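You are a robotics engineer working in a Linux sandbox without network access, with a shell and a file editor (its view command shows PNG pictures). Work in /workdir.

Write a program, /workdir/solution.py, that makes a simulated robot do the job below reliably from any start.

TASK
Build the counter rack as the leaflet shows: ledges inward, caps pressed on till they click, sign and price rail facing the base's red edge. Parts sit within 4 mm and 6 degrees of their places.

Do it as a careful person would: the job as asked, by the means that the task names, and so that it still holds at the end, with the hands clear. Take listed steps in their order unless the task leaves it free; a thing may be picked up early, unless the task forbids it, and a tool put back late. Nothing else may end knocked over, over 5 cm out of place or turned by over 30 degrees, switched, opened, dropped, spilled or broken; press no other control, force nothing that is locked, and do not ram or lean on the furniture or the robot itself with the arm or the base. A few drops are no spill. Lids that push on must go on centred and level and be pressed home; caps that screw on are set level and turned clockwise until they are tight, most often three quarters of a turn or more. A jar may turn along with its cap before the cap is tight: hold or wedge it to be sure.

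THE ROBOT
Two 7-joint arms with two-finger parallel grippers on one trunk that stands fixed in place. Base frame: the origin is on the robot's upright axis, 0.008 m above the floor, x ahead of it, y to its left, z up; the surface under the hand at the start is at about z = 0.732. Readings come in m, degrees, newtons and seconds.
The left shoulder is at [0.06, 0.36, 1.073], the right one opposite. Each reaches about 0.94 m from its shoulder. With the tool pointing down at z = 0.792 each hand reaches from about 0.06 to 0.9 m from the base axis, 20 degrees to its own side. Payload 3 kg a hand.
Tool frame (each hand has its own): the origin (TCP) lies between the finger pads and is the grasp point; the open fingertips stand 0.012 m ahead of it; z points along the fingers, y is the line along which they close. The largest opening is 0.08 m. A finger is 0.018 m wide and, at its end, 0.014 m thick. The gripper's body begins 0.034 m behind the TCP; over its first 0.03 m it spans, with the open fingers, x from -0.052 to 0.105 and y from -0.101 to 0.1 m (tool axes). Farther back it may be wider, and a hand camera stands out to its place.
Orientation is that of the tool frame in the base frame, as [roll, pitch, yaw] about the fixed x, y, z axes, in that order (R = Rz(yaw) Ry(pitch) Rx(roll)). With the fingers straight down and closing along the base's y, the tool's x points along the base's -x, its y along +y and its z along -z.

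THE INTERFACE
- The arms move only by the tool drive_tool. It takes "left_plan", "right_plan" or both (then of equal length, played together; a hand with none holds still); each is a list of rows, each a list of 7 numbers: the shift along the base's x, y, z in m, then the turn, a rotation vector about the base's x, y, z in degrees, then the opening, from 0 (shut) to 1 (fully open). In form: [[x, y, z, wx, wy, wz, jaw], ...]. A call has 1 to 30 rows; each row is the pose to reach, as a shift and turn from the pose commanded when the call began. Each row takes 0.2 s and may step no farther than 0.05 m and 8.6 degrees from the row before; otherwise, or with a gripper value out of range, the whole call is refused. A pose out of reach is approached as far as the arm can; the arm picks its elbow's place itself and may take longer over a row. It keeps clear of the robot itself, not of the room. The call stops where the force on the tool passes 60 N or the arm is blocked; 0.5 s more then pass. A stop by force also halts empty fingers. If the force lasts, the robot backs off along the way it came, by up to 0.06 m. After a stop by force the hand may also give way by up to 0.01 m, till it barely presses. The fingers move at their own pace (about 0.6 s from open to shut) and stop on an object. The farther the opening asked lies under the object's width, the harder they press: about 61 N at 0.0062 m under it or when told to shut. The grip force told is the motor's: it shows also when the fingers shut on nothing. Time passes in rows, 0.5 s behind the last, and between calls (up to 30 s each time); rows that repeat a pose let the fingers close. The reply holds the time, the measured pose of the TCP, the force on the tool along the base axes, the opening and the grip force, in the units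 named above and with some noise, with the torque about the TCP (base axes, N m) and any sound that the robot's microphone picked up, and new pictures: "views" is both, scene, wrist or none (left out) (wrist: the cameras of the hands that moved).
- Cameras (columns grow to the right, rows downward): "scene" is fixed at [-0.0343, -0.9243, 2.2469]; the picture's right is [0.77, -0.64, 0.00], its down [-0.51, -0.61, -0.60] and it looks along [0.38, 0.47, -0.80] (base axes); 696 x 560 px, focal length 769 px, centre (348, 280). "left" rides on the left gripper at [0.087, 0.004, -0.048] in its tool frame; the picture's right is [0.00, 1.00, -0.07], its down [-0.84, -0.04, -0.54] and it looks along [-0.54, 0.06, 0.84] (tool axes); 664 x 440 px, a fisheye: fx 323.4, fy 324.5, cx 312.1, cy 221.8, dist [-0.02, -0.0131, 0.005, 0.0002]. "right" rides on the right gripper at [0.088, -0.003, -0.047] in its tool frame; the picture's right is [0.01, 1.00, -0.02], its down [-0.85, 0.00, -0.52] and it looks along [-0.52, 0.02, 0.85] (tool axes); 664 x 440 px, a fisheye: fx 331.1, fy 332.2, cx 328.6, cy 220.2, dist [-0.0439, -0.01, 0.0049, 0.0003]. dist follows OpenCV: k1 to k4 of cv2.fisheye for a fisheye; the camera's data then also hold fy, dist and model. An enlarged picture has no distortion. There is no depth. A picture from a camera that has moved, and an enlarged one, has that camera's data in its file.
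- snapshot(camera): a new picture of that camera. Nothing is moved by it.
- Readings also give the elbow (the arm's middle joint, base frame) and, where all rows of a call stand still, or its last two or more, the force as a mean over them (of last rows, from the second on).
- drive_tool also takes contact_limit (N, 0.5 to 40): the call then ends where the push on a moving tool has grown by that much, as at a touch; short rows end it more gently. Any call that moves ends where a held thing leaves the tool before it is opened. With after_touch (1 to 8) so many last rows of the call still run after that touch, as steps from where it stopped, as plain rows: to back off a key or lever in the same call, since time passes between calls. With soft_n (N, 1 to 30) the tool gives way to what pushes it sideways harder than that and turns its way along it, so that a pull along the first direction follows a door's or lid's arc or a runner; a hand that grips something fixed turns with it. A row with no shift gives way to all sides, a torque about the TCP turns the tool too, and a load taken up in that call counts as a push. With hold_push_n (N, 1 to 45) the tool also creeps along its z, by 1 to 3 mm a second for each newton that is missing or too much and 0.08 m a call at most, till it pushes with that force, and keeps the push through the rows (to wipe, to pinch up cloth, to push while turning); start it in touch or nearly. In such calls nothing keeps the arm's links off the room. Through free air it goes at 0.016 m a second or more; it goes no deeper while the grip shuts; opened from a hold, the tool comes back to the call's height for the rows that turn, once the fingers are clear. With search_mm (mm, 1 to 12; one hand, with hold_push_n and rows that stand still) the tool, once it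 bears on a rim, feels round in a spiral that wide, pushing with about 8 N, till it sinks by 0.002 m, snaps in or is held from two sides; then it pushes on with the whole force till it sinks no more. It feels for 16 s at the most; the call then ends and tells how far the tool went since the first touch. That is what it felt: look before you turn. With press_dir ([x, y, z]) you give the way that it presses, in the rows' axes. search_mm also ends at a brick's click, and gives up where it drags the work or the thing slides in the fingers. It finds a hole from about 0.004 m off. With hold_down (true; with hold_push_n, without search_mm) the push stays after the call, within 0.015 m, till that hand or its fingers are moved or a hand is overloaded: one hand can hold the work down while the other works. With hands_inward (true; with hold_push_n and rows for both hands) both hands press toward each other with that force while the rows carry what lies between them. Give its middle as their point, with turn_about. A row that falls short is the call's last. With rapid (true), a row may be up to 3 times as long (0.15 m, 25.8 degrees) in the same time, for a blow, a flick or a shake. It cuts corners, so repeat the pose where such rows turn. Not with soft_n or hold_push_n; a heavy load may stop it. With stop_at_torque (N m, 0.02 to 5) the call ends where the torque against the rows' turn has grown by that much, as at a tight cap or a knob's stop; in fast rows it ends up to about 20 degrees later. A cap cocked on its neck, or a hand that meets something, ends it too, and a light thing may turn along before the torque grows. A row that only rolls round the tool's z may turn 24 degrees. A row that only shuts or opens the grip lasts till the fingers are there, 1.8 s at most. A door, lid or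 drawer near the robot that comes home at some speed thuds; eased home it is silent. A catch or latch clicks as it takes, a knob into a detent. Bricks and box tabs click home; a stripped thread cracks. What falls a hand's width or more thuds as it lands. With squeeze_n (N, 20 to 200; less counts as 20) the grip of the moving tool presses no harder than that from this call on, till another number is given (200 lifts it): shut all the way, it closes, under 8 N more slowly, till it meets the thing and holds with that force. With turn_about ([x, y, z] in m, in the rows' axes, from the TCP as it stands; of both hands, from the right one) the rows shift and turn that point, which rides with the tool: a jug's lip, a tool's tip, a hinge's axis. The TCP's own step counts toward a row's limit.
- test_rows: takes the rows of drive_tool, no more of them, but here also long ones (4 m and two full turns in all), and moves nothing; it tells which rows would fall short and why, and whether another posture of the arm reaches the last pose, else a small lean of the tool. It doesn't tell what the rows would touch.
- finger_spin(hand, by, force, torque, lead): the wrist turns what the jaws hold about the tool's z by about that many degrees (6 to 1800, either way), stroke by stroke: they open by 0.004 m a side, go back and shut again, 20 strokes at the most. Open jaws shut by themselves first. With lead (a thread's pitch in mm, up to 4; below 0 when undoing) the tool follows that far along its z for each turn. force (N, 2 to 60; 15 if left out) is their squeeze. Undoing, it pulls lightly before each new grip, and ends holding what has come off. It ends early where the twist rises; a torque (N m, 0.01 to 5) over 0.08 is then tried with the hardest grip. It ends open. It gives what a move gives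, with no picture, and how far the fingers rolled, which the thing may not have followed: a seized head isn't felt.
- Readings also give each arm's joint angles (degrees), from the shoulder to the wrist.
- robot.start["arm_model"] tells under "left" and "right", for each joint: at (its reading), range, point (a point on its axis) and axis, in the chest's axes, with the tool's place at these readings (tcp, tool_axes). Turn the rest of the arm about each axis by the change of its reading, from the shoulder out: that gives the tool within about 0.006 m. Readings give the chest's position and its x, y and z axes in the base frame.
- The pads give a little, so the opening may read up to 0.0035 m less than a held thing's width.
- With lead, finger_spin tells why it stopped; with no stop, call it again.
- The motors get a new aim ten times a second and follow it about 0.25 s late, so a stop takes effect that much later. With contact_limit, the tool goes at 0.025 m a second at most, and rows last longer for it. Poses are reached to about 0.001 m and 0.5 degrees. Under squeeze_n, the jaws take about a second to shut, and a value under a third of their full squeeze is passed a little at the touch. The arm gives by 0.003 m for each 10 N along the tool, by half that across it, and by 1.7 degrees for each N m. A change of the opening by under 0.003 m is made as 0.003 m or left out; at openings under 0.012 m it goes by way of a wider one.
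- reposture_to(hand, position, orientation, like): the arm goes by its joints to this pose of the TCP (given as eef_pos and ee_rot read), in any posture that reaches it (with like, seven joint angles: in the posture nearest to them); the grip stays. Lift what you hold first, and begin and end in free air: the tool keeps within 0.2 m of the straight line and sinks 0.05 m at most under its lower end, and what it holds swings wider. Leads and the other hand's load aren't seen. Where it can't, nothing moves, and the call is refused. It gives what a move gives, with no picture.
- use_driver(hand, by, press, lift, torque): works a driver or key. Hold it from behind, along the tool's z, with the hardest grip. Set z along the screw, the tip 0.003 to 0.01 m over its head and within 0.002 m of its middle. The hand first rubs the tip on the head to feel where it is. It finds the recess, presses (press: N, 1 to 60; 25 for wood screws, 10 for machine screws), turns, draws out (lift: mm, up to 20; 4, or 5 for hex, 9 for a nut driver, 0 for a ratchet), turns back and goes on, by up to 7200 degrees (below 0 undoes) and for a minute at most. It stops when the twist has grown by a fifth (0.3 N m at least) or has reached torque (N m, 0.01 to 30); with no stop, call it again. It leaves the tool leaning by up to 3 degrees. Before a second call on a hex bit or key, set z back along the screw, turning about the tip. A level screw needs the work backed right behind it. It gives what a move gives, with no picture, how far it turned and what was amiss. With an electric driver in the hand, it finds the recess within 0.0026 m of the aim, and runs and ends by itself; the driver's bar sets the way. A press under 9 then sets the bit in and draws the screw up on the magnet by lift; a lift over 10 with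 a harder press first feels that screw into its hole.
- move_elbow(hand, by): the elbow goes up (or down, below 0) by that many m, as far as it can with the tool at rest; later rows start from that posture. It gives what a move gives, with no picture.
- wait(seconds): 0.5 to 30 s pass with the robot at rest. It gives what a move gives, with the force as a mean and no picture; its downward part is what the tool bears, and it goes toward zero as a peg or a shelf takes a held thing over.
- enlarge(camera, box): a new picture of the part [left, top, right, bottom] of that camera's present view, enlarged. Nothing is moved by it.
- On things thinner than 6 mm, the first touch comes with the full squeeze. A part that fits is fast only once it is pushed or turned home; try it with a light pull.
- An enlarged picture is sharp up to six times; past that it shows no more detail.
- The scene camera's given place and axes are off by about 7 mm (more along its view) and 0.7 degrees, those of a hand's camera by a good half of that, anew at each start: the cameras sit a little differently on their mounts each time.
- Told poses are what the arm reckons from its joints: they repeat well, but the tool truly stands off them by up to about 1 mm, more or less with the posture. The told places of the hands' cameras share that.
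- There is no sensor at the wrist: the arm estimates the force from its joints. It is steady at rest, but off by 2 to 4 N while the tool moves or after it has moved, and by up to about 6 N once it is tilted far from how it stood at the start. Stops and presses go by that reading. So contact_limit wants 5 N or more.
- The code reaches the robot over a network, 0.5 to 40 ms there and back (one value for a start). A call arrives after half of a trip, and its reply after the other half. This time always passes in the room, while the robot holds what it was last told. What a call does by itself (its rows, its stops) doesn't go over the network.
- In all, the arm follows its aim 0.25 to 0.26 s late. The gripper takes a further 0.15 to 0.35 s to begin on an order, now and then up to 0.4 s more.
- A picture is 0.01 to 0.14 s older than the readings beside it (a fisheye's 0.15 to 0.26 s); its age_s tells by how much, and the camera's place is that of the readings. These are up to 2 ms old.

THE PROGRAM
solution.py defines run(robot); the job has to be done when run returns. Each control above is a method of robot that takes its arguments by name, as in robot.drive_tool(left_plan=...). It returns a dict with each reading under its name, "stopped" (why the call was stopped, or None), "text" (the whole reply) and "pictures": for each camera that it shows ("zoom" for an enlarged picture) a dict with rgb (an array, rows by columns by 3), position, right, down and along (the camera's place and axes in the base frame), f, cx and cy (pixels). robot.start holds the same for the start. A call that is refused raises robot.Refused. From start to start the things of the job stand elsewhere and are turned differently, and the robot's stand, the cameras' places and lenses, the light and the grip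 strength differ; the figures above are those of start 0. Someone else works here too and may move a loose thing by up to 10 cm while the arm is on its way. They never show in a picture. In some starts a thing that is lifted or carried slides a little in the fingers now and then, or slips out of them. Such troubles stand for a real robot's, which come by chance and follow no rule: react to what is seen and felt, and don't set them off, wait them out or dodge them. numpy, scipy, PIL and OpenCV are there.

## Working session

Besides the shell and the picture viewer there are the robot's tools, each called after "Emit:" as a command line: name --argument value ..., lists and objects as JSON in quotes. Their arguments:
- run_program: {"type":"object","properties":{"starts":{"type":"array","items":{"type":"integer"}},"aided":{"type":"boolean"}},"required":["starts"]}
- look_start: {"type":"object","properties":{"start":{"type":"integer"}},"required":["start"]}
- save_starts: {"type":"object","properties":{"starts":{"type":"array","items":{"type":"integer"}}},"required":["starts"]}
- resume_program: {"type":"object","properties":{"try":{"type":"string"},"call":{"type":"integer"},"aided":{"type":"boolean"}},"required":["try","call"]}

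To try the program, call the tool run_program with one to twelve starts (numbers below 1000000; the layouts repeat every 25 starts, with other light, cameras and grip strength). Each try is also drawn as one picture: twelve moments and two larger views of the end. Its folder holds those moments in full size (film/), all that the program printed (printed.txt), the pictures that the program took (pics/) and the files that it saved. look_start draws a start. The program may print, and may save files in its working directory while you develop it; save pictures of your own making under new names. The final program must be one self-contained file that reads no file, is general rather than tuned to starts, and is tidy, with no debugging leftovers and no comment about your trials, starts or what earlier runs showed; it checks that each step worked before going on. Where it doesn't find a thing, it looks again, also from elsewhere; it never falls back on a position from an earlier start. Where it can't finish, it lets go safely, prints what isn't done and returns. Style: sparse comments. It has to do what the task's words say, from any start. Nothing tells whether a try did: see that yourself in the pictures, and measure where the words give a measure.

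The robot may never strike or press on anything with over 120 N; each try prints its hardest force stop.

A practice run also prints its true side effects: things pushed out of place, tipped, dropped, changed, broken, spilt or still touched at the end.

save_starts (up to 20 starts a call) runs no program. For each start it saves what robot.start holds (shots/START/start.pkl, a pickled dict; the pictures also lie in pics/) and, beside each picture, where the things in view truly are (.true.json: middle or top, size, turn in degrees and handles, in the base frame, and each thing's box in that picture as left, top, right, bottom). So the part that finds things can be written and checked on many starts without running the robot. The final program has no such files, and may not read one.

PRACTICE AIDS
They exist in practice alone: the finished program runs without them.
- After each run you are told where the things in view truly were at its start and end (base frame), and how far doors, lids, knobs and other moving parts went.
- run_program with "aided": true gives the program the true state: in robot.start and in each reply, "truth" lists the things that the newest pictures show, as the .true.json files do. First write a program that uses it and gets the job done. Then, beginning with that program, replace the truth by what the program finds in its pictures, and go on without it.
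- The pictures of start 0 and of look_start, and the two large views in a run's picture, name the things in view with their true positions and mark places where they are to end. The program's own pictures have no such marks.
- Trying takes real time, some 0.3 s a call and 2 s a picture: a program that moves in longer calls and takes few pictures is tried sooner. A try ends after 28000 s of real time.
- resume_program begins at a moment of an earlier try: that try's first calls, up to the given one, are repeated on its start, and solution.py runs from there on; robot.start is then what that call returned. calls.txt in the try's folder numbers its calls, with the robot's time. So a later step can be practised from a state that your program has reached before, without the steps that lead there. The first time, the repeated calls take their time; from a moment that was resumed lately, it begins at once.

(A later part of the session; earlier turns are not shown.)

```bash
cd /workdir && cat src/g_cell.py src/f_rack.py
```

```text
# ---------------------------------------------------------------- moving about and keeping stock

# Where a hand looks (x, y to its own side, height over the bench), from how far, and its yaw and pitch.
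SURVEY = ((0.72, 0.52, 0, 0.45, 0, 10), (0.80, 0.47, 0.13, 0.38, 30, 0), (0.82, 0.38, 0.13, 0.38, 0, -3),
          (0.80, 0.33, 0.13, 0.38, -35, -3), (0.70, 0.22, 0, 0.48, 0, 20), (0.74, -0.02, 0, 0.45, -20, 3),
          (0.62, 0.10, 0, 0.34, -90, 25), (0.60, 0.22, 0, 0.36, -170, 25), (0.66, 0.32, 0, 0.42, -90, 0),
          (0.62, 0.34, 0, 0.36, 70, 15))
STOCK = ((POST, 4, 12), (LONG, 4, 0), (SHORT, 4, 0), (BOARD, 2, 0), (CAP, 4, 0), (RAIL, 1, 18), (SIGN, 1, 18))
IN_REACH = (0.43, -0.85), (1.02, 0.75)
CLEAR = 0.55


class Cell:
    """The two arms, and what is known of the things on the bench."""

    def __init__(self, robot):
        self.robot, self.arms = robot, [Arm(robot, hand) for hand in HANDS]
        self.bench, self.scale = Bench(0.74, [(-1, 0, 0)]), 1.0
        self.stock, self.rack, self.palette = [], None, None
        self.sweeps = itertools.cycle(((0, 0), (-0.02, 12), (0.01, -12)))

    @property
    def things(self):
        return [thing for thing in self.stock if not thing.lost]

    @property
    def lost(self):
        return [thing for thing in self.stock if thing.lost]

    @property
    def loose(self):
        return [thing for thing in self.besides(*self.rack.things, *(arm.held for arm in self.arms)) if thing.kind.tint]

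    def besides(self, *things):
        return [thing for thing in self.things if thing not in things]

    def other(self, arm):
        return self.arms[arm is self.arms[0]]

    def nearer_arm(self, point):
        return min(self.arms, key=lambda arm: np.linalg.norm(arm.shoulder - point) - bool(arm.held))

    def room(self, *without, parts=()):
        return Room([*self.besides(*without, *(arm.held for arm in self.arms)), *parts], self.bench)

    def follow(self, arm, goal, parts=()):
        distance, angle = apart(arm.aim, arm.pose)
        if distance > 2 * MM or angle > 1:
            arm.aim = arm.pose
        way = self.room(parts=[*parts, *self.other(arm).parts]).route(arm, arm.aim, goal)
        if way is None:
            raise Trouble(f"the {arm.hand} arm has no clear way")
        for corner in way:
            arm.swing(corner)

    def travel(self, arm, goal):
        other = self.other(arm)
        if other.jaw and not other.stands_at(other.lookout):
            self.park(other)
        self.follow(arm, goal)

    def park(self, arm):
        home = tool_pose((0.38, arm.side * 0.55, 1.1))
        if not arm.stands_at(home):
            self.follow(arm, home)

    def is_free(self, room, arm, tool):
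        return min(room.finger_gap(tool, 0.08), room.arm_gap(arm, tool)) >= AMPLE

    def watch(self, arm, points):
        """Pictures of the points on the rack, from the hand itself and from the other one, which looks from aside."""
        other = self.other(arm)
        if not other.stands_at(other.lookout):
            target, room = self.rack.base.frame(z=160)[:3, 3], self.room(parts=arm.parts)
            poses = [other.viewpoint(target, distance, -other.side * yaw, pitch)
                     for yaw in (45, 55, 65, 75) for pitch in (-25, -15, -5) for distance in (0.52, 0.58)]
            other.lookout = next((T for T in poses if other.strain(T) < 0.6 and self.is_free(room, other, T)), poses[-1])
            self.follow(other, other.lookout)
            other.open_wide()
        return self.look_together(arm, points)

    def look_together(self, arm, points):
        arm.rest_for()
        other = self.other(arm)
        other.read(arm.reply)
        near, far = arm.look(points), other.look(points)
        near.blockers, far.blockers = other.parts, arm.parts
        return [near, far]

    def glance(self, arm, points=None):
        arm.rest_for()
        return arm.look(points)

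    def inspect(self, points, count, distance, parts=()):
        """Pictures of the points from several sides."""
        target, room, views = (points.min(0) + points.max(0)) / 2, self.room(parts=parts), []
        arm = self.nearer_arm(target)
        self.park(self.other(arm))
        poses = np.array([arm.viewpoint(target, distance * far, yaw, pitch)
                          for far in (1, 1.25, 1.6) for yaw in range(0, 360, 20) for pitch in (-15, 0, 15)])
        eyes = (poses @ arm.camera)[:, :3, 3] - target
        strain = arm.strain(poses)
        cost = np.where(strain < 0.7, strain / 3 + np.linalg.norm(eyes, axis=1) / distance - unit(eyes)[:, 2], np.inf)
        while len(views) < count:
            spins = arm.posture(poses).spin - arm.posture(arm.aim).spin
            k = np.argmin(cost + np.abs(spins) / 250 + 2 * np.linalg.norm((poses - arm.aim)[:, :3, 3], axis=1))
            if cost[k] == np.inf:
                raise Trouble("there is no free place to look from")
            cost[k] = np.inf
            if self.is_free(room, arm, poses[k]):
                self.follow(arm, poses[k], parts)
                arm.open_wide()
                views.append(self.glance(arm, points))
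                views[-1].blockers = [arm.held.moved(arm.held.pose)] if arm.held else []
                cost += 3 * ramp(unit(eyes) @ unit(eyes[k]), 0.78, 1)
        return views

    def sweep(self):
        """Pictures of the whole bench, from other places each time."""
        views, (back, turned) = [], next(self.sweeps)
        for arm in self.arms:
            self.park(self.other(arm))
            for x, y, z, distance, yaw, pitch in SURVEY:
                target = np.array([x + back, arm.side * y, self.bench.level + z])
                goal = arm.viewpoint(target, distance, arm.side * yaw + turned, pitch)
                if arm.strain(goal) < 1 and self.is_free(self.room(), arm, goal):
                    self.follow(arm, goal)
                    arm.open_wide()
                    views.append(self.glance(arm))
        return views

    def survey(self):
        views, calibration = self.sweep(), Calibration(self.bench.level)
        calibration.improve(views, Chart(*IN_REACH, 1.4 * MM), 24, 1.5 * MM)
        chart = Chart(*IN_REACH, 2 * MM)
        bases = locate(chart, views, BASE, 0.98, calibration.level, least=0.2)
        if not bases:
            raise Trouble("the base is not in sight")
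        base = bases[0]
        size_up(views, base, calibration.level)
        boards = locate(chart, views, BOARD, base.scale, calibration.level, 2, bases)
        calibration.improve(views, Chart(*IN_REACH, 0.8 * MM), 5, 0.2 * MM, bases + boards)
        for arm in self.arms:
            arm.tune(*calibration.errors(arm.hand))
        size_up(views, base, calibration.level)
        level, self.scale, self.rack = calibration.level, base.scale, Rack(base)
        self.stock = [base, *find_leaflet(views, base)]
        for kind, count, height in STOCK:
            found = locate(chart, views, kind, self.scale, level + height * MM * self.scale, count, self.things)
            if not found:
                raise Trouble(f"no {kind.name} is in sight")
            self.stock += found
            for _ in range(count - len(found)):
                self.stock.append(found[0].moved(found[0].pose))
                self.stock[-1].lost = True
            if kind is POST:
                middle = np.mean([post.pose[:2, 3] for post in found], axis=0)
                self.stock.append(Thing(POST_STAND, upright(*middle, level, yaw_of(found[0].pose)), self.scale))
            if height:
                self.stock += [Thing(POST_CUP if kind is POST else SIGN_STAND, t.pose, self.scale) for t in found]
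        self.bench = find_bench(views, level, self.loose)
        posts = [thing for thing in self.loose if thing.kind is POST]
        close = self.inspect(np.concatenate([post.corners for post in posts]), 2, 0.3)
        for post in posts * 2:
            self.confirm(close, post)
        self.palette = Palette(views, self.things, self.bench)

    def confirm(self, views, thing):
        """Refits a loose thing, also which way round it stands; False if the views don't show it there or close by."""
        others = self.besides(thing)
        guesses = [thing.turned(EZ, yaw) for yaw in {POST: QUARTERS, LONG: (0, 180), SHORT: (0, 180)}.get(thing.kind, [0])]
        worth, best = best_fit(views, guesses, (2, 2, 0, 0, 0, 2), others, 3 * MM)
        if worth < 0.8:
            jogged = [guess.moved(shift(x * MM, y * MM) @ guess.pose) for guess in guesses
                      for x, y in itertools.product(range(-14, 15, 7), repeat=2)]
            new_worth, new = best_fit(views, jogged, others=others, slack=5 * MM)
            print('   jogged',round(worth,2),round(new_worth,2),(new.pose-thing.pose)[:2,3]*1e3)
            if new_worth > max(worth + 0.1, 0.78) and not any(overlap(new, twin) for twin in others if twin.kind is new.kind):
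                worth, best = new_worth, new
        print('   confirm',thing.kind.name,round(worth,2),(best.pose-thing.pose)[:2,3]*1e3,round(apart(thing.pose,best.pose)[1],2))
        if worth < (0.72 if thing.kind in (POST, LONG, SHORT, CAP) else CLEAR):
            return False
        thing.pose = best.pose
        return True

    def shows(self, views, thing):
        """Whether the views would show enough of the thing to judge it."""
        points = thing.world(thing.kind.skin[::len(thing.kind.skin) // 40])
        shares = [in_sight(view, points, self.besides(thing), -0.5 * MM).mean() for view in views]
        return sum(share for share in shares if share > 0.4) > 1.2

    def search(self, thing):
        """Looks for a lost thing where it was last, then all over the bench, and checks on the things round it."""
        spot = np.append(thing.centre[:2], self.bench.level + 0.07)
        views = self.inspect(spot + box(0.17, 0.17, 0.07), 4, 0.34)
        if not self.recognise(views, thing, Chart(spot - 0.3, spot + 0.3, 3 * MM)):
            views += self.sweep()
            if not self.recognise(views, thing, Chart(*IN_REACH, 4 * MM)):
                raise Trouble(f"a {thing.kind.name} is nowhere to be seen")
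        for other in self.loose:
            if other is not thing and self.shows(views, other):
                other.lost = not self.confirm(best_views(views, other, self.things), other)

    def recognise(self, views, thing, chart):
        """Finds the thing in the views and makes sure of it from close by, which adds to the views."""
        riders = self.rack.things if thing is self.rack.base else [thing]
        known = self.besides(*riders)
        seats = [seat for seat in self.rack.open_seats() if seat.kind is thing.kind]
        hints = [thing.pose, thing.taken_from, *(seat.place() for seat in seats)]
        worth, seen = hunt(Haze(self.palette, chart, views, thing.kind, known), views, thing, known, hints)
        if worth < 0.3:
            return False
        parts = [rider.moved(seen.pose @ inv(thing.pose) @ rider.pose) for rider in riders]
        points = np.concatenate([seen.corners + offset for offset in box(0.012, 0.012, 0.0)])
        close = self.inspect(points, 3, 0.19 + seen.radius / 2, parts)
        chart = Chart(points.min(0) - 0.06, points.max(0) + 0.06, 2 * MM)
        haze = Haze(self.palette, chart, close + best_views(views, seen, known, 3), thing.kind, known)
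        views += close
        worth, seen = hunt(haze, views, thing, known, [seen.pose, *hints])
        if worth < CLEAR:
            return False
        if thing is self.rack.base:
            seen.pose = upright(*seen.pose[:2, 3], self.bench.level, yaw_of(seen.pose))
        motion, thing.lost = seen.pose @ inv(thing.pose), False
        for rider in riders:
            rider.pose = motion @ rider.pose
        for seat in seats:
            if seat.kind is not CAP and seat.holds(thing):
                seat.thing, thing.pose = thing, seat.nearest(thing)
        return True

    def check_seat(self, views, seat):
        """Whether the views show the seat's part sitting in it."""
        thing, others = seat.thing, self.besides(seat.thing)
        leans = (-4, 0, 4) if thing.kind in (SIGN, RAIL) else [0]
        guesses = [thing.moved(thing.frame(z=13) @ turn(EX, lean) @ inv(thing.frame(z=13)) @ thing.pose) for lean in leans]
        worth, seen = best_fit(views, guesses, (2, 2, 2, 1.5, 1.5, 1.5), others)
        D=inv(seat.nearest(seen))@seen.pose;print('   seated',seat.name,round(worth,2),D[:3,3]*1e3,np.degrees(rotvec(D[:3,:3])),faces_right(views, seen, others),"tilt %.1f"%tilt_of(seen.pose))
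        seat.tilt = tilt_of(seen.pose)
        return worth >= CLEAR and seat.holds(seen) and faces_right(views, seen, others)

    def check_rack(self, count):
        """Looks the rack over, refits it and gives up the parts that don't sit in their seats."""
        views = self.inspect(self.rack.corners, count, 0.3)
        before=self.rack.base.pose
        worth = self.rack.track(views, self.things, 8 * MM)
        print('   rack',round(worth,2),(self.rack.base.pose-before)[:2,3]*1e3,round(apart(self.rack.base.pose,before)[1],2))
        if worth < CLEAR:
            self.rack.base.lost = True
            raise Trouble("the rack is not where it was")
        self.rack.take_up_play(views, self.things)
        for seat in self.rack.seats[::-1]:
            if seat.thing and not seat.clicked and self.shows(views, seat.thing) and not self.check_seat(views, seat):
                if self.rack.bears_nothing(seat):
                    seat.thing.lost, seat.thing = True, None
                    raise Trouble(f"the {seat.name} does not sit right")


# ---------------------------------------------------------------- the rack

SIDES = ("right", "rear", "left", "front")


class Seat:
    """A part's place in the rack. The way in is given as (outward, upward) in mm, and ends where it is let go."""

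    def __init__(self, name, kind, place, steps):
        self.name, self.kind, self.place, self.steps = name, kind, place, steps
        self.thing, self.clicked, self.tilt = None, False, 0.0

    def way(self, symmetry):
        return [self.place() @ shift(0, -out * MM, up * MM) @ symmetry for out, up in self.steps]

    def nearest(self, thing):
        return min((self.place() @ symmetry for symmetry in self.kind.symmetries), key=lambda T: apart(T, thing.pose)[1])

    def holds(self, thing):
        place = thing.moved(self.nearest(thing))
        return np.linalg.norm(thing.centre - place.centre) < 3.5 * MM and apart(thing.pose, place.pose)[1] < 6


class Rack:
    """The leaflet's steps, each a list of seats that are filled from one kind of part."""

    def __init__(self, base):
        self.base, fill = base, functools.partial
        way = [(0, 60), (0, 36), (0, 0)]
        self.posts = [Seat(f"post {k + 1}", POST, fill(base.frame, 70 * i, 115 * j, 12, 90 * k), way)
                      for k, (i, j) in enumerate(CORNERS)]
        self.steps = [self.posts]
        # Between the short sides' posts the hand gets only just deep enough to start a beam in its pockets.
        shy = np.interp(base.scale, (0.97, 1.02), (8, 11))
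        for tier, height in zip(("lower", "upper"), TIERS):
            beams = []
            for k, side in enumerate(SIDES):
                kind, out, drop = (LONG, 16, 0) if k % 2 else (SHORT, 35, shy)
                way = [(out, 150), (out, 23), (0, 23), (0, drop)] if tier == "lower" else [(0, 65), (0, 42), (0, 0)]
                beams.append(Seat(f"{tier} {side} beam", kind, fill(self.beam_place, k, height), way))
            way = [(0, up) for up in ((150, 130, 108, 18, 0) if tier == "lower" else (60, 39, 0))]
            self.steps += [beams[0::2], beams[1::2], [Seat(f"{tier} board", BOARD, fill(self.board_place, height), way)]]
        way = [(0, 45), (0, 19), (0, 0)]
        self.carriers, (self.top_board,) = self.steps[-2:]
        self.steps += [[Seat(f"cap {k + 1}", CAP, fill(self.place_on, post, 166), [(0, 45), (0, 14), (0, 0)])
                        for k, post in enumerate(self.posts)],
                       [Seat("sign", SIGN, fill(self.place_on, beams[1], 11.6, 180), way)],
                       [Seat("price rail", RAIL, fill(self.place_on, beams[3], 11.6), way)]]
        self.seats = sum(self.steps, [])
        self.sign = self.seats[-2]

    @staticmethod
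    def place_on(seat, height, yaw=0):
        return seat.thing.frame(z=height, yaw=yaw)

    def beam_place(self, k, height):
        a, b = (self.place_on(self.posts[n % 4], height + 20)[:3, 3] for n in (k, k + 1))
        return upright(*(a + b)[:2] / 2, self.base.frame(z=12 + height)[2, 3], np.degrees(np.arctan2(*(b - a)[1::-1])))

    def board_place(self, height):
        rear, front = (self.beam_place(k, height + 3) for k in (1, 3))
        return upright(*(rear + front)[:3, 3] / 2, yaw_of(rear) + wrap(yaw_of(front) - yaw_of(rear), 180) / 2)

    @property
    def things(self):
        return [self.base, *(seat.thing for seat in self.seats if seat.thing)]

    @property
    def corners(self):
        return np.concatenate([thing.corners for thing in self.things])

    def open_seats(self):
        """The empty seats of the first step that is not complete."""
        return next(filter(None, ([seat for seat in step if not seat.thing] for step in self.steps)), [])

    def bears_nothing(self, seat):
        """Whether no later step rests on the seat's part."""
        step = next(k for k, step in enumerate(self.steps) if seat in step)
        return seat.kind in (CAP, SIGN) or not any(later.thing for later in sum(self.steps[step + 1:], []))

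    def track(self, views, others, slack=3 * MM):
        """Fits the rack as one body; returns how well the views bear it out."""
        frame = self.things[:5]
        motion = fit_together(views, frame, np.array([1, 1, 0, 0, 0, 0.5]) * slack / MM, others, slack, self.base.pose)
        for thing in self.things[5:]:
            thing.pose = motion @ thing.pose
        return support(views, frame, others)

    def register(self, view, others):
        """Corrects the aim of a distant camera by the rack that it shows."""
        copies = [thing.moved(thing.pose) for thing in self.things]
        others = [other for other in others if other not in self.things] + copies[5:]
        view.pose = inv(fit_together([view], copies[:5], (0, 0, 0, 0.2, 0.2, 0), others, 3 * MM, view.pose)) @ view.pose

    def take_up_play(self, views, others):
        """Fits how the posts lean in their sockets and the top beams in their pockets."""
        for seat in self.posts:
            if seat.thing:
                fit_pose(views, seat.thing, (0, 0, 0, 0.2, 0.2, 0.4), others, 2 * MM, seat.thing.frame(z=15))
        # The board on their ledges tips the beams inward as far as the pockets allow.
        for seat in self.carriers if self.top_board.thing else []:
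            seat.thing.pose = seat.place() @ shift(z=5 * MM) @ turn(EX, -3.5) @ shift(z=-5 * MM)
            fit_pose(views, seat.thing, (0.5, 0.5, 0, 0, 0, 0.1), others, 2 * MM)


def finished_rack(base):
    rack = Rack(base)
    for seat in rack.seats:
        seat.thing = Thing(seat.kind, seat.place(), base.scale)
    return rack
```

```bash
cd /workdir && cat src/a_core.py src/d_arm.py
```

```text
"""Builds the counter rack: posts, two tiers of beams and boards, caps, price rail and sign."""
import contextlib
import functools
import itertools
import re
from collections import defaultdict, namedtuple

import cv2
import numpy as np
from numpy.linalg import inv
from scipy import ndimage
from scipy.optimize import linear_sum_assignment
from scipy.sparse.csgraph import dijkstra
from scipy.spatial import ConvexHull, KDTree
from scipy.spatial.transform import Rotation

MM = 1e-3
HANDS = ("left", "right")
EX, EY, EZ = np.eye(3)


class Trouble(Exception):
    """A step did not work."""


# ---------------------------------------------------------------- poses

def pose(rot=None, at=(0, 0, 0)):
    T = np.eye(4)
    if rot is not None:
        T[:3, :3] = rot
    T[:3, 3] = at
    return T


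def shift(x=0.0, y=0.0, z=0.0):
    return pose(at=(x, y, z))


def turn(axis, degrees):
    return pose(Rotation.from_rotvec(np.asarray(axis) * np.radians(degrees)).as_matrix())


def twist(v):
    """Pose from a shift (m) and a rotation vector (rad)."""
    return pose(cv2.Rodrigues(np.array(v[3:6], float))[0], v[:3])


def apply(T, points):
    return np.asarray(points) @ T[:3, :3].T + T[:3, 3]


def rotvec(R):
    return Rotation.from_matrix(R).as_rotvec()


def apart(A, B):
    """Distance (m) and angle (degrees) between two poses."""
    cos = (np.trace(A[:3, :3].T @ B[:3, :3]) - 1) / 2
    return np.linalg.norm(A[:3, 3] - B[:3, 3]), np.degrees(np.arccos(np.clip(cos, -1, 1)))


def yaw_of(T):
    return np.degrees(np.arctan2(T[1, 0], T[0, 0]))


def tilt_of(T):
    return np.degrees(np.arccos(np.clip(T[2, 2], -1, 1)))


def upright(x, y, z, yaw):
    return shift(x, y, z) @ turn(EZ, yaw)


def raised(T, by):
    return shift(z=by) @ T


def wrap(angle, period=360):
    return (angle + period / 2) % period - period / 2


def first(items):
    return items[0]


def unit(v):
    return v / np.maximum(np.linalg.norm(v, axis=-1, keepdims=True), 1e-12)


# ---------------------------------------------------------------- cameras

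def sample(image, uv):
    """Bilinear lookup of any array of pixel positions."""
    flat = np.asarray(uv, np.float32).reshape(-1, 2)
    n = len(flat)
    flat = np.concatenate([flat, np.zeros((1024 - n % 1024, 2), np.float32)]).reshape(-1, 1024, 2)
    out = cv2.remap(image, flat, None, cv2.INTER_LINEAR, borderMode=cv2.BORDER_REPLICATE)
    return out.reshape((-1,) + image.shape[2:])[:n].reshape(uv.shape[:-1] + image.shape[2:])


class View:
    """A picture with its camera, and the state of the hand that carried the camera."""

    def __init__(self, picture, hand=None, tool=None, width=0.08, screws=np.zeros((7, 6))):
        self.rgb = np.ascontiguousarray(picture["rgb"])
        axes = np.stack([picture[k] for k in ("right", "down", "along")], axis=1)
        u, _, vt = np.linalg.svd(axes)
        self.told = pose(u @ vt, picture["position"])
        self.f = np.array([picture["f"], picture.get("fy", picture["f"])])
        self.c = np.array([picture["cx"], picture["cy"]]) - 0.25
        self.dist = picture["dist"] if picture.get("model") == "fisheye" else None
        self.size = np.array(self.rgb.shape[1::-1])
        self.hand, self.tool, self.width, self.screws = hand, tool, width, screws
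        self.cache, self.blockers = {}, []
        self.correct(np.eye(4))

    def correct(self, mount, offsets=np.zeros(7)):
        self.pose = twist(offsets @ self.screws) @ self.told @ mount
        self.eye = self.pose[:3, 3]

    def project(self, points):
        p = (np.asarray(points) - self.eye) @ self.pose[:3, :3]
        if self.dist is None:
            return p[..., :2] / np.maximum(p[..., 2:], 1e-4) * self.f + self.c
        r = np.maximum(np.linalg.norm(p[..., :2], axis=-1, keepdims=True), 1e-9)
        return p[..., :2] / r * self._bend(np.arctan2(r, p[..., 2:])) * self.f + self.c

    def _bend(self, angle):
        return angle * np.polyval([*self.dist[::-1], 1], np.minimum(angle, 1.5) ** 2)

    def rays(self, uv):
        q = (np.asarray(uv, float) - self.c) / self.f
        if self.dist is not None:
            r = np.maximum(np.linalg.norm(q, axis=-1, keepdims=True), 1e-9)
            angles = np.linspace(0, 1.4, 1400)
            q = q / r * np.tan(np.interp(r, self._bend(angles), angles))
        return unit(np.concatenate([q, np.ones_like(q[..., :1])], axis=-1)) @ self.pose[:3, :3].T

    def on_level(self, uv, z):
        d = self.rays(uv)
        return self.eye + d * (z - self.eye[2]) / np.minimum(d[..., 2:], -1e-3)

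    def inside(self, uv, margin=3):
        ok = np.all((uv > margin) & (uv < self.size - 1 - margin), axis=-1)
        if self.dist is not None:
            ok &= np.linalg.norm((uv - self.c) / self.f, axis=-1) < 0.95
        return ok


class Chart:
    """A level grid, x along its rows and y along its columns, to lay pictures out on."""

    def __init__(self, low, high, step):
        self.low, self.step = np.array(low[:2], float), step
        self.shape = tuple(np.ceil((np.array(high[:2]) - self.low) / step).astype(int))
        self.xy = self.place(np.stack(np.indices(self.shape)[::-1], axis=-1))

    def place(self, uv):
        return self.low + np.asarray(uv)[..., ::-1] * self.step

    def pixel(self, xy):
        return ((np.asarray(xy)[..., :2] - self.low) / self.step)[..., ::-1]

    def draw(self, view, z, image=None):
        """The picture as if all it shows lay at height z, and where it is valid."""
        lens = np.array([[view.f[0], 0, view.c[0]], [0, view.f[1], view.c[1]], [0, 0, 1]])
        H = lens @ view.pose[:3, :3].T @ np.column_stack([self.step * EY, self.step * EX, (*self.low, z) - view.eye])

        def warp(image, H):
            return cv2.warpPerspective(image, H, self.shape[::-1], flags=cv2.INTER_LINEAR | cv2.WARP_INVERSE_MAP)

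        valid = warp(clear_part(view), np.diag([0.25, 0.25, 1]) @ H) == 255
        valid &= np.arange(self.shape[0])[:, None] * H[2, 1] + H[2, 2] > -np.arange(self.shape[1]) * H[2, 0]
        return warp(view.rgb if image is None else image, H), valid


def behind_hand(view, points):
    """Which points the camera's own gripper hides."""
    if view.tool is None:
        return np.zeros(points.shape[:-1], bool)
    to_tool = inv(view.tool)
    eye = apply(to_tool, view.eye)
    d = (apply(to_tool, points) - eye).astype(np.float32)
    d[np.abs(d) < 1e-7] = 1e-7
    w = view.width / 2
    boxes = [((-0.03, -0.105, -0.1), (0.023, 0.105, -0.033))]
    for side in (-1, 1):
        boxes.append(((-0.0105, side * (w - 0.0015), -0.012), (0.0105, side * (w + 0.017), 0.0135)))
        boxes.append(((-0.013, side * (w + 0.004), -0.04), (0.013, side * (w + 0.03), -0.004)))
    hidden = np.zeros(points.shape[:-1], bool)
    for a, b in boxes:
        ta, tb = np.float32(a - eye) / d, np.float32(b - eye) / d
        enter, leave = np.minimum(ta, tb).max(-1), np.maximum(ta, tb).min(-1)
        hidden |= (enter < leave) & (enter < 1) & (leave > 0)
    return hidden


def clear_part(view):
    """Where the gripper leaves the picture free, at a quarter of its size."""
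    if "clear" not in view.cache:
        uv = 4 * np.stack(np.indices(view.size[::-1] // 4)[::-1], axis=-1)
        clear = view.inside(uv, 0) & ~behind_hand(view, view.eye + view.rays(uv))
        view.cache["clear"] = clear.astype(np.uint8) * 255
    return view.cache["clear"]


def log_colour(rgb):
    """Redness, blueness and brightness, each as a logarithm."""
    r, g, b = np.moveaxis(np.log(np.asarray(rgb, np.float32) + 12), -1, 0)
    return np.stack([r - g, b - g, (r + g + b) / 3], axis=-1)


def wood_colour(colours):
    warm = colours[(colours[..., 0] - colours[..., 1] > 0.28) & (colours[..., 0] > 0.02)]
    return np.median(warm if len(warm) > 100 else colours.reshape(-1, 3), axis=0)


# ---------------------------------------------------------------- arms

DOWN = pose(np.diag([-1.0, 1.0, -1.0]))
Posture = namedtuple("Posture", "elbow wrist spare_reach roll bend spin forearm")


def tool_pose(at, yaw=0.0, pitch=0.0, roll=0.0):
    """Fingers down and the camera toward the robot at zero; pitch lifts the camera's side."""
    return upright(*at, yaw) @ DOWN @ turn(EY, pitch) @ turn(EX, roll)


def lean_and_yaw(T):
    axis = np.cross(-EZ, T[:3, 2])
    lean = unit(axis) * np.arctan2(np.linalg.norm(axis), -T[2, 2])
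    return lean, yaw_of(twist([0, 0, 0, *-lean]) @ T @ DOWN)


def fingers(tool, width):
    return [Thing(FINGER, tool @ turn(EZ, side) @ shift(y=width / 2)) for side in (0, 180)]


def drive_arms(robot, plans, **options):
    """Plays each arm's poses as rows; returns why the arms stopped short, or None."""
    for row in range(0, max(map(len, plans.values())), 30):
        parts = {arm: poses[row:row + 30] for arm, poses in plans.items()}
        reply = robot.drive_tool(**{f"{arm.hand}_plan": arm.rows(part) for arm, part in parts.items()}, **options)
        stopped = reply["stopped"] or ("out of reach" if "out of reach" in reply["text"] else None)
        for arm, part in parts.items():
            arm.read(reply)
            arm.aim = arm.pose if stopped else part[-1]
            arm.check_hold()
        if stopped:
            return stopped
    return None


class Arm:
    def __init__(self, robot, hand):
        self.robot, self.hand = robot, hand
        start = robot.start
        model = start["arm_model"][hand]
        chest = pose(np.transpose(start["chest axes"]), start["chest position"])
        self.points, self.axes = apply(chest, model["point"]), np.array(model["axis"]) @ chest[:3, :3].T
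        self.rest, self.spin_range = np.array(model["at"]), model["range"][6]
        self.offsets, self.misses, self.balks = np.zeros(7), [], 0
        self.held, self.grip, self.heard, self.lookout = None, np.eye(4), "", None
        self.read(start)
        self.aim, self.jaw = self.pose, self.width
        self.shoulder, elbow, wrist = self.points[[0, 3, 5]]
        self.upper, self.fore = np.linalg.norm(elbow - self.shoulder), np.linalg.norm(wrist - elbow)
        self.droop = np.arccos(abs(unit(wrist - elbow) @ self.axes[4]))
        wrist = apply(inv(self.pose), wrist)
        self.crank, self.neck = np.hypot(*wrist[:2]), -wrist[2]
        self.sense = np.sign(self.axes[6] @ self.pose[:3, 2])
        self.side = np.sign(self.shoulder[1])
        self.lens = View(start["pictures"][hand])
        self.bracket = inv(self.pose) @ self.lens.told
        self.tune(np.eye(4), np.zeros(7))

    def tune(self, mount, offsets):
        self.mount, self.offsets = mount, offsets
        self.body = Kind("hand", hand_pieces(self.camera))

    def read(self, reply):
        def own(name):
            return np.array(reply[f"{self.hand}_{name}"], float)

        told = pose(Rotation.from_euler("xyz", own("ee_rot"), degrees=True).as_matrix(), own("eef_pos"))
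        self.force, self.width = own("contact_force"), float(own("gripper_width"))
        T, self.screws = np.eye(4), np.zeros((7, 6))
        for k, angle in enumerate(own("joint angles") - self.rest):
            axis = T[:3, :3] @ self.axes[k]
            self.screws[k] = *np.cross(apply(T, self.points[k]), axis), *axis
            T = T @ pose(at=self.points[k]) @ turn(self.axes[k], angle) @ pose(at=-self.points[k])
        self.told, self.reply = told, reply
        self.heard += reply["text"]
        if self.held:
            self.held.pose = self.pose @ self.grip

    def check_hold(self):
        if self.held and self.width < MM:
            thing, self.held = self.held, None
            thing.lost = True
            raise Trouble(f"a {thing.kind.name} slipped out of the fingers")

    @property
    def pose(self):
        return twist(self.offsets @ self.screws) @ self.told

    @property
    def camera(self):
        return self.bracket @ self.mount

    def posture(self, poses):
        """How the arm stands for each pose, with the elbow up."""
        poses = np.reshape(poses, (-1, 4, 4))
        z = poses[:, :3, 2]
        flange = poses[:, :3, 3] - self.neck * z
        forearm, bend = unit(unit(flange - self.shoulder) - 0.5 * EZ), 180
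        for _ in range(4):
            back = -unit(forearm - (forearm * z).sum(1, keepdims=True) * z)
            wrist = flange + self.crank * back
            span = np.linalg.norm(wrist - self.shoulder, axis=1, keepdims=True)
            out = (wrist - self.shoulder) / span
            up = unit(EZ - out[:, 2:] * out)
            rise = np.arccos(np.clip((self.fore ** 2 + span ** 2 - self.upper ** 2) / (2 * self.fore * span), -1, 1))
            elbow = wrist - self.fore * (np.cos(rise) * out - np.sin(rise) * up)
            forearm = np.cos(rise + self.droop) * out - np.sin(rise + self.droop) * up
            bend = np.minimum(bend, np.degrees(np.arctan2(-(forearm * back).sum(1), (forearm * z).sum(1))))
        x = poses[:, :3, 0]
        spin = self.sense * np.degrees(np.arctan2((np.cross(back, x) * z).sum(1), (back * x).sum(1)))
        roll = np.degrees(np.arccos(np.clip((np.cross(z, back) * np.cross(up, out)).sum(1), -1, 1)))
        middle, spare = np.mean(self.spin_range), self.upper + self.fore - span[:, 0]
        return Posture(elbow, wrist, spare, roll, bend, middle + wrap(spin - middle), forearm)

    def strain(self, poses):
        """0 for a comfortable pose, 1 at the limit of what the arm can do."""
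        _, _, spare, roll, bend, spin, _ = self.posture(poses)
        room = np.minimum(spin - self.spin_range[0], self.spin_range[1] - spin)
        return np.max([0 * spare, (0.04 - spare) / 0.034, (spare - 0.38) / 0.06, (roll - 100) / 35,
                       (28 - bend) / 22, (bend - 120) / 35, (28 - room) / 20], axis=0)

    def between(self, A, B, step, angle, eased=False):
        """Poses from A (left out) to B, turning the way round that the last joint allows."""
        (lean_a, yaw_a), (lean_b, yaw_b) = lean_and_yaw(A), lean_and_yaw(B)
        spun = -self.sense * np.diff(self.posture([A, B]).spin)[0]
        yaw = spun + wrap(yaw_b - yaw_a - spun)
        turned = abs(yaw) + np.degrees(np.linalg.norm(lean_b - lean_a))
        n = max(1, int(np.ceil(max(apart(A, B)[0] / step, turned / angle))))
        far = apart(A, B)[0] > 5 * MM or turned > 2
        paces = [0.3, 0.7] + [1] * (n - 2) + [0.6, 0.25] if eased and far else [1] * n
        return [twist([*(A[:3, 3] + k * (B - A)[:3, 3]), *(lean_a + k * (lean_b - lean_a))])
                @ turn(EZ, yaw_a + k * yaw) @ DOWN for k in np.cumsum(paces) / sum(paces)]

    def hand_parts(self, tool, width):
        return [Thing(self.body, tool), *fingers(tool, width)]

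    def limbs(self, tool):
        _, (wrist,), *_, (forearm,) = self.posture(tool)
        hinge = unit(np.cross(tool[:3, 2], wrist - tool[:3, 3]))
        return [Thing(kind, pose(np.column_stack([np.cross(hinge, z), hinge, z]), wrist))
                for kind, z in ((WRIST, tool[:3, 2]), (FOREARM, -forearm))]

    @property
    def parts(self):
        return self.hand_parts(self.pose, self.width) + self.limbs(self.pose)

    def rows(self, poses):
        return np.array([[*(T - self.aim)[:3, 3], *np.degrees(rotvec(T[:3, :3] @ self.aim[:3, :3].T)),
                          np.clip(self.jaw / 0.08, 0, 1)] for T in poses]).tolist()

    def drive(self, poses, **options):
        return drive_arms(self.robot, {self: poses}, **options)

    def go(self, *goals, step=0.035):
        legs = [(A, B) for A, B in zip((self.aim, *goals), goals) if not np.allclose(A, B)]
        stopped = self.drive([T for A, B in legs for T in self.between(A, B, step, 7.5, eased=True)])
        if stopped and np.any(np.greater(apart(self.pose, goals[-1]), (2 * MM, 1))):
            raise Trouble(f"the {self.hand} arm stopped on its way ({stopped})")

    def swing(self, goal):
        """Goes a long way in stages, and brings the elbow back up where it has sagged."""
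        for stage in self.between(self.aim, goal, 0.25, 130):
            self.go(stage)
            if np.linalg.norm(self.posture(self.pose).elbow - self.reply[f"{self.hand}_elbow"]) > 0.035:
                self.read(self.robot.move_elbow(hand=self.hand, by=0.3))
                self.check_hold()

    def reaches(self, goal, step=4 * MM):
        """Feels its way to the goal; False if a touch ends the move short of it."""
        touched = self.drive(self.between(self.aim, goal, step, 2), contact_limit=8)
        return not touched or apart(self.pose, goal)[0] < 2.5 * MM

    def trim(self, within=0.6 * MM):
        """Takes out what the tool, or the far corners of what it holds, stand off their aim."""
        goal = self.aim
        points = self.held.moved(self.grip).corners if self.held else box(0.03, 0.03, 0.0)
        for _ in range(3):
            miss = (np.abs(apply(goal, points) - apply(self.pose, points)) * (1, 1, 0.4)).max()
            if miss < within:
                break
            gain = 1.0 if miss > 1.5 * MM else 0.55
            turned = rotvec(goal[:3, :3] @ self.pose[:3, :3].T)
            step = twist(gain * np.append((goal - self.pose)[:3, 3], turned))
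            if self.drive([pose(step[:3, :3] @ self.aim[:3, :3], self.aim[:3, 3] + step[:3, 3])]):
                return
        self.aim = goal

    def set_jaw(self, width, **options):
        self.jaw = width
        return self.drive([self.aim], **options)

    def open_wide(self):
        if not self.held and self.jaw < 0.08:
            self.set_jaw(0.08)

    @contextlib.contextmanager
    def attempt(self, tool):
        """Remembers the pose if what is tried there fails, so that the next plan differs."""
        try:
            yield
        except Trouble:
            self.misses.append(tool)
            self.balks += 1
            raise

    def take_hold(self, thing, grasp):
        off = inv(self.pose) @ thing.pose @ grasp.tool
        self.held, self.balks = thing, 0
        self.grip = twist(np.append(off[:3, 3], rotvec(off[:3, :3])) * (1, 0, 1, 0, 1, 0)) @ grasp.grip

    def let_go(self):
        self.held = None
        self.set_jaw(opening(max(self.width, 5 * MM)))

    @property
    def hold(self):
        return Grasp(inv(self.grip), self.grip, self.width, 0)

    @property
    def heard_click(self):
        return bool(re.search("heard:.*(snap|click)", self.heard))

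    def stands_at(self, T):
        return T is not None and np.all(np.less(apart(self.aim, T), (0.01, 3)))

    def rest_for(self, seconds=0.5):
        self.read(self.robot.wait(seconds=seconds))
        self.check_hold()

    def viewpoint(self, target, distance, yaw=0.0, pitch=0.0, roll=0.0):
        """Tool pose from which the camera looks at the target."""
        T = tool_pose((0, 0, 0), yaw, pitch, roll)
        return pose(at=target - apply(T @ self.camera, distance * EZ)) @ T

    def look(self, points=None, size=380, margin=15):
        """An enlarged picture round the points, or of the middle of the camera's view."""
        lens = self.lens
        lens.told = self.pose @ self.bracket
        lens.correct(self.mount)
        low, high = lens.c - size / 2, lens.c + size / 2
        if points is not None:
            uv = np.clip(lens.project(points), lens.c - 235, lens.c + 235)
            low, high = uv.min(0) - margin, uv.max(0) + margin
            grow = np.maximum(110 - (high - low), 0) / 2
            low, high = low - grow, high + grow
        low, high = np.clip(low, 0, lens.size - 40), np.clip(high, 40, lens.size)
        reply = self.robot.enlarge(camera=self.hand, box=[int(k) for k in (*low, *high)])
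        self.heard += reply["text"]
        view = View(reply["pictures"]["zoom"], self.hand, self.pose, self.width, self.screws)
        view.correct(self.mount, self.offsets)
        return view
```

```bash
cd /workdir && cat dev/lib.py && cat dev/s.sh dev/p.sh dev/restore.py dev/debug.py; sed -n 272,282p src/h_handle.py; ls runs | tail -50
```

```text
import sys,pickle,time,glob
for f in sorted(glob.glob('src/*.py'))+['dev/restore.py']: exec(compile(open(f).read(),f,'exec'))
np.set_printoptions(precision=2,suppress=True,linewidth=170,legacy='1.25')
_m=open('dev/meas.py').read()
exec(_m[_m.index('def overlay'):_m.index('def measure')]+_m[_m.index('def data'):])
class Fake:
    Refused=RuntimeError
    def __init__(s,n=0): s.start=pickle.load(open(f'shots/{n}/start.pkl','rb'))
def job_at(run,i,palette=False):
    L=Log(run);j=restore(Job(Fake()),L,i,palette)
    for a,(p,w) in zip(j.arms,L.L[i]['arms']): a.offsets=np.zeros(7);a.told=a.aim=p;a.width=w
    return j,L
# summary of a run: sh dev/s.sh 016
for d in runs/$1_start*; do echo "== $d seated $(grep -c seated $d/printed.txt)"; grep -E "Setback|touch|pressed F|LEANT|hunt|Error|Trouble:|DROP|pass|built|Not done|^real" $d/printed.txt | cut -c1-140 | head -${2:-20}; done
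# sh dev/p.sh 017_0 from to [t]: printed lines between two call numbers (t: trace too)
d=runs/$(echo $1 | sed 's/_/_start/')
( awk -F'[[/]' -v a=$2 -v b=$3 '$2>=a && $2<=b {print $2, $0}' $d/printed.txt | grep -v seated; [ -n "$4" ] && awk -v a=$2 -v b=$3 '$1>=a && $1<=b {$2="";$3="";$4="";print $1,$0}' $d/trace.txt ) | sort -s -n -k1,1 | cut -d' ' -f2- | cut -c1-${W:-140}

import pickle
ALLK=[BASE,POST,LONG,SHORT,BOARD,CAP,RAIL,SIGN,LEAFLET,POST_STAND,POST_CUP,SIGN_STAND]
def kind_of(n,k): return min([K for K in ALLK if K.name==n],key=lambda K:abs(len(K.skin)-k))
class Log:
    def __init__(s,run):
        if 'start' not in run: run=run.replace('_','_start')
        D=pickle.load(open(f'/workdir/runs/{run}/log.pkl','rb'));s.L=D['log'];s.truth=dict(D['truth']);s.start=D.get('start')
    def view(s,i):
        v=View.__new__(View);v.__dict__=dict(s.L[i]['view'],cache={});v.rgb=cv2.imdecode(v.rgb,1);return v
    def things(s,i): return [Thing(kind_of(n,k),T,c) for n,T,c,k in s.L[i]['things']]
def seat_all(T,skip=None):
    R=Rack(next(t for t in T if t.kind is BASE))
    for seat in R.seats:
        try: P=seat.place()
        except AttributeError: break
        c=Thing(seat.kind,P,R.base.scale).centre
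        seat.thing=next((t for t in T if t.kind is seat.kind and t is not skip and np.linalg.norm(t.centre-c)<.006),None)
        seat.clicked=bool(seat.thing) and seat.kind is CAP
    return R
def restore(j,L,i,palette=True):
    from scipy.optimize import least_squares
    e=L.L[i];T=L.things(i);j.bench=Bench(*e['bench']);j.scale=T[0].scale
    for a in j.arms:
        V=[x['view'] for x in L.L[22:] if x['view']['hand']==a.hand][:60]
        def res(x):
            D=[inv(v['pose'])@twist(x[6:]@v['screws'])@v['told']@twist(x[:6]) for v in V]
            return np.concatenate([np.append(d[:3,3],rotvec(d[:3,:3])) for d in D]+[x*1e-3])
        x=least_squares(res,np.zeros(13)).x;a.tune(twist(x[:6]),x[6:])
        if e['held'] is not None and e['view']['hand']==a.hand: a.held,a.grip,a.jaw=T[e['held']],e['grip'],0.0
    j.rack=seat_all(T,None if e['held'] is None else T[e['held']]);j.stock=T
    for n,P,Q in e['lost']:
        t=Thing(kind_of(n,0),P,j.scale);t.lost,t.taken_from=True,Q;T.append(t)
    j.sited=len(j.rack.things)>1 or apart(j.rack.base.pose,L.things(21)[0].pose)[0]>.03
    if j.sited:
        j.planned=finished_rack(j.rack.base.moved(j.rack.base.pose)).things[:-2];j.reserved=[j.planned[0].world(box(0.11,0.17,0.0))]
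    j.palette=Palette([L.view(k) for k in range(20)],L.things(22),j.bench) if palette else True
    return j


# ---- debug harness
import pickle,time,traceback
np.set_printoptions(precision=2,suppress=True,linewidth=170)
_run=run;LOG=[];VIEWS=[];JOB=[];CALLS=[0]
_init=Job.__init__
RESUME=None
def _i(self,robot):
    if RESUME: robot.start=dict(robot.start,pictures={h:robot._r.snapshot(camera=h)['pictures'][h] for h in HANDS})
    _init(self,robot);JOB.append(self)
    if RESUME: restore(self,Log(RESUME[0]),RESUME[1])
Job.__init__=_i
_look=Arm.look
def _l(self,*a,**k):
    v=_look(self,*a,**k);j=JOB[0]
    if len(LOG)==20:
        for e,w in zip(LOG,VIEWS): e['view'].update(pose=w.pose,eye=w.eye);w.cache={}
    d=dict(v.__dict__,cache={},blockers=[],rgb=cv2.imencode('.jpg',v.rgb,[cv2.IMWRITE_JPEG_QUALITY,97,cv2.IMWRITE_JPEG_SAMPLING_FACTOR,cv2.IMWRITE_JPEG_SAMPLING_FACTOR_444])[1])
    VIEWS.append(v) if len(VIEWS)<20 else 0
    LOG.append(dict(view=d,arms=[(a.pose,a.width) for a in j.arms],call=CALLS[0],by=[f.name for f in traceback.extract_stack()[-6:-1]],held=j.things.index(self.held) if self.held else None,grip=self.grip,
        lost=[(t.kind.name,t.pose,t.taken_from) for t in j.lost],bench=(j.bench.level,j.bench.sides),
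        things=[(t.kind.name,t.pose,t.scale,len(t.kind.skin)) for t in j.things]))
    return v
Arm.look=_l
class Spy:
    def __init__(self,robot): self._r=robot;self.start=robot.start;self.Refused=robot.Refused;self.f=open('trace.txt','w');self.truth=[];self.h='left'
    def __getattr__(self,name):
        def call(**k):
            r=getattr(self._r,name)(**k);CALLS[0]+=1
            h=self.h=k['hand'] if 'hand' in k else 'left' if 'left_plan' in k else 'right' if 'right_plan' in k else self.h
            extra=[l for l in r['text'].split('\n') if not l.startswith(('left_','right_','left joints','right joints','time_s','chest'))]
            if name!='enlarge': print(CALLS[0],name,r.get('time_s'),traceback.extract_stack()[-3].name,h,r.get(h+'_eef_pos'),r.get(h+'_contact_force'),r.get(h+'_gripper_width'),' '.join(extra)[:300],file=self.f)
            if 'heard' in r['text']: print('  HEARD',re.findall('heard.*',r['text']))
            if 'leant' in r['text']: print('  LEANT',re.findall('.*leant.*',r['text']))
            if r.get('truth'): self.truth.append((CALLS[0],r['truth']))
            return r
        return call
DROPS={}
DROP=[None,None];DICE=[];DROPPED=[]
_take=Fitter.take
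def _t(self,arm,thing,grasp):
    if not DICE: DICE.append(np.random.default_rng(int(self.robot.start['pictures']['left']['rgb'].sum())%100000))
    d=DICE[0];DROP[:]=None,thing
    if thing not in DROPPED and d.random()<DROPS.get(thing.kind.name,0): DROP[0]=int(d.choice([d.integers(4,14),d.integers(10,48)]))
    _take(self,arm,thing,grasp)
Fitter.take=_t
_drive=drive_arms
def drive_arms(robot,plans,**o):
    a=next(iter(plans));P=list(plans[a])
    if a.held and a.held is DROP[1] and DROP[0] is not None and not o and len(P):
        n=DROP[0];DROP[0]-=len(P)
        if DROP[0]<0:
            DROP[0]=None;DROPPED.append(a.held);P=(P+P[-1:]*3)[:n+3][:30];rows=a.rows(P)
            for r in rows[-3:]: r[6]=min(1,(a.width+.014)/.08)
            print('DROP',a.held.kind.name,n,a.held.moved(P[-2]@a.grip).centre)
            a.read(robot.drive_tool(**{a.hand+'_plan':rows}));a.aim=P[-1]
            return _drive(robot,{a:[a.aim]}) or 'regripped'
    return _drive(robot,plans,**o)
_print=print
def print(*a,**k):
    if 'file' in k: _print(*a,**k)
    else: _print('[%d/%d]'%(CALLS[0],len(LOG)),*a,**k)
def run(robot):
    spy=Spy(robot);t0=time.time();c0=time.process_time()
    try: _run(spy)
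    except Exception: print(traceback.format_exc()[-1500:])
    pickle.dump(dict(log=LOG,truth=spy.truth),open('log.pkl','wb'));spy.f.close()
    _print(' '*3000,'\nreal %.0f cpu %.0f mem %d'%(time.time()-t0,time.process_time()-c0,__import__('resource').getrusage(0).ru_maxrss/1024))

    def handy_places(self, arm, thing, hold, attitude, clearances=(0.021,)):
        """The free places where the hand can set the thing down, and take it again once the rack stands."""
        room = self.room(thing, parts=self.planned)
        for clearance in clearances:
            places = self.free_places(thing, attitude, clearance)
            tools = np.stack([raised(places, 0.04), places], axis=1) @ inv(hold.grip)
            reach = np.linalg.norm(places[:, :2, 3] - arm.shoulder[:2], axis=1)
            easy = np.flatnonzero((reach < 0.77) & (arm.strain(tools[:, 1]) < 0.9))
            if len(easy):
                bare = Station(Room([], self.bench), arm, [hold], tools[easy[:1]], 2 * MM).crowding(0)
009_start2
009_start26
009_start3
009_start4
009_start5
009_start6
009_start7
009_start8
009_start9
010_start0
011_start0
013_start0
014_start0
014_start26
014_start4
014_start9
015_start0
016_start0
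016_start10
016_start26
016_start9
017_start0
017_start10
017_start2
017_start3
017_start5
017_start6
017_start9
018_start10
018_start26
018_start27
018_start29
018_start32
018_start33
018_start36
019_start27
020_start27
021_start27
022_start27
023_start27
026_start110
026_start111
026_start129
026_start132
026_start133
026_start134
026_start152
026_start156
026_start157
026_start176
```

```bash
cd /workdir && export OMP_NUM_THREADS=1 && grep -E "take|base|set down|Setback|mount" runs/018_start36/printed.txt | cut -c1-150 | head -70; df -h . | tail -1
```

```text
[74/22] base [ 0.77 -0.05] [array([ 0.65, -0.05]), array([ 0.65, -0.05])] 0.0
[74/22] take long beam right [ 0.61 -0.11  0.76] 0 [24.27  0.   21.16] [ 0.  0. -1.]
[82/23] set down long beam [ 0.64 -0.38] 0
[83/23] Setback: a long beam slipped out of the fingers
[115/32] base [ 0.77 -0.05] [array([ 0.65, -0.05]), array([ 0.65, -0.05])] 0.0
[115/32] take long beam right [ 0.6  -0.12  0.75] 82 [-0.   18.47  1.42] [ 0. -1. -0.]
[125/34] set down long beam [ 0.65 -0.38] 90
[137/36] base [ 0.77 -0.05] [array([ 0.65, -0.05]), array([ 0.65, -0.05])] 0.0
[137/36] take long beam right [0.57 0.   0.76] 0 [24.27  0.   21.16] [ 0.  0. -1.]
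[146/37] set down long beam [ 0.65 -0.51] 0
[157/39] base [ 0.77 -0.05] [array([ 0.65, -0.05]), array([ 0.65, -0.05])] 0.0
[157/39] take short beam right [ 0.78 -0.23  0.76] 0 [ 0.    0.   21.16] [ 0.  0. -1.]
[166/40] set down short beam [ 0.69 -0.55] 0
[180/42] base [ 0.77 -0.05] [array([ 0.65, -0.05]), array([ 0.65, -0.05])] 0.0
[187/43]    confirm base 0.81 [-0.34  0.85] 0.01
[195/44]    confirm base 0.9 [ 0.06 -1.01] 0.0
[214/46] take post right [ 0.79 -0.45  0.85] 0 [  0.     0.   168.81] [ 0.  0. -1.]
[223/47] mount post 1 right
[249/53] take post right [ 0.81 -0.51  0.85] 0 [  0.     0.   168.81] [ 0.  0. -1.]
[257/54] mount post 4 right
[261/54] Setback: a post slipped out of the fingers
[310/65] take post left [0.6  0.08 0.77] 90 [ 11.87   0.03 112.6 ] [-1. -0.  0.]
[325/67] mount post 2 left
[350/73] Setback: the post 2 may not sit right
[372/77] Setback: the post 2 does not sit right
[423/88] take post right [0.61 0.05 0.77] 90 [  0.16  10.89 114.41] [-0.01 -0.97 -0.26]
[435/90] mount post 3 right
[460/96] Setback: the post 3 may not sit right
[480/100] Setback: the post 3 does not sit right
[531/111] take post right [0.65 0.12 0.77] 93 [  5.2    8.81 148.6 ] [-0.02 -1.   -0.  ]
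[541/113] mount post 3 right
[570/119] take post right [ 0.85 -0.43  0.85] 0 [  0.     1.22 171.73] [-0.   -0.17 -0.98]
[582/120] mount post 4 right
[605/126] take post right [ 0.87 -0.49  0.85] 0 [ -1.81   0.   171.6 ] [ 0.26  0.   -0.97]
[615/127] mount post 2 right
[636/133] take short beam right [ 0.77 -0.29  0.76] 0 [-37.49   0.    25.56] [-0.42  0.   -0.91]
[644/134] Setback: a short beam is not where it was
[863/195] take short beam right [ 0.77 -0.34  0.76] 0 [-37.49   0.    25.56] [-0.42  0.   -0.91]
[871/196] mount lower right beam right
[901/204] take short beam right [ 0.79 -0.37  0.76] 0 [-38.06   0.    28.83] [-0.34  0.   -0.94]
[911/205] mount lower left beam right
[939/213] take long beam right [ 0.64 -0.38  0.75] 90 [96.   18.47  1.42] [ 0. -1.  0.]
[973/217] mount lower front beam left
[1004/225] take long beam right [ 0.58 -0.37  0.76] 0 [20.77  0.   25.28] [ 0.5  -0.   -0.87]
[1017/226] mount lower rear beam right
[1052/234] take board left [0.72 0.4  0.75] 0 [ 0.    0.   29.25] [ 0.  0. -1.]
[1065/235] mount lower board left
[1098/245] take short beam right [ 0.69 -0.55  0.76] 0 [ 0.    0.   21.16] [ 0.  0. -1.]
[1111/246] mount upper left beam right
[1134/252] take short beam right [ 0.83 -0.3   0.76] 0 [15.57  0.   21.13] [ 0.09 -0.   -1.  ]
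[1145/253] mount upper right beam right
[1163/259] take long beam right [ 0.53 -0.34  0.76] 0 [21.88  0.   20.74] [ 0.34 -0.   -0.94]
[1173/260] mount upper rear beam right
[1174/260] Setback: a long beam slipped out of the fingers
[1215/271] take long beam right [ 0.52 -0.35  0.75] 90 [-48.    18.43   1.4 ] [ 0. -1.  0.]
[1245/275] mount upper rear beam left
[1269/281] take long beam right [ 0.65 -0.51  0.76] 0 [24.27  0.   21.16] [ 0.  0. -1.]
[1282/282] mount upper front beam right
[1303/288] take board left [0.67 0.21 0.75] 0 [ 0.    0.   29.25] [ 0.  0. -1.]
[1316/289] mount upper board left
[1344/295] take cap right [ 0.66 -0.24  0.76] 0 [ 0.    2.96 17.47] [-0.   -0.42 -0.91]
[1356/296] mount cap 4 right
[1387/302] take cap right [ 0.69 -0.37  0.76] 0 [ 0.   0.  15.6] [ 0.  0. -1.]
[1396/303] mount cap 2 right
[1426/309] take cap right [ 0.72 -0.42  0.76] 0 [ 0.   0.  15.6] [ 0.  0. -1.]
[1435/310] mount cap 1 right
[1463/316] Setback: no hand can take a cap
[1480/320] Setback: no hand can take a cap
[1493/324] Setback: no hand can take a cap
[1505/328] Setback: no hand can take a cap
/dev/vda        252G  7.0G   75G   9% /
```

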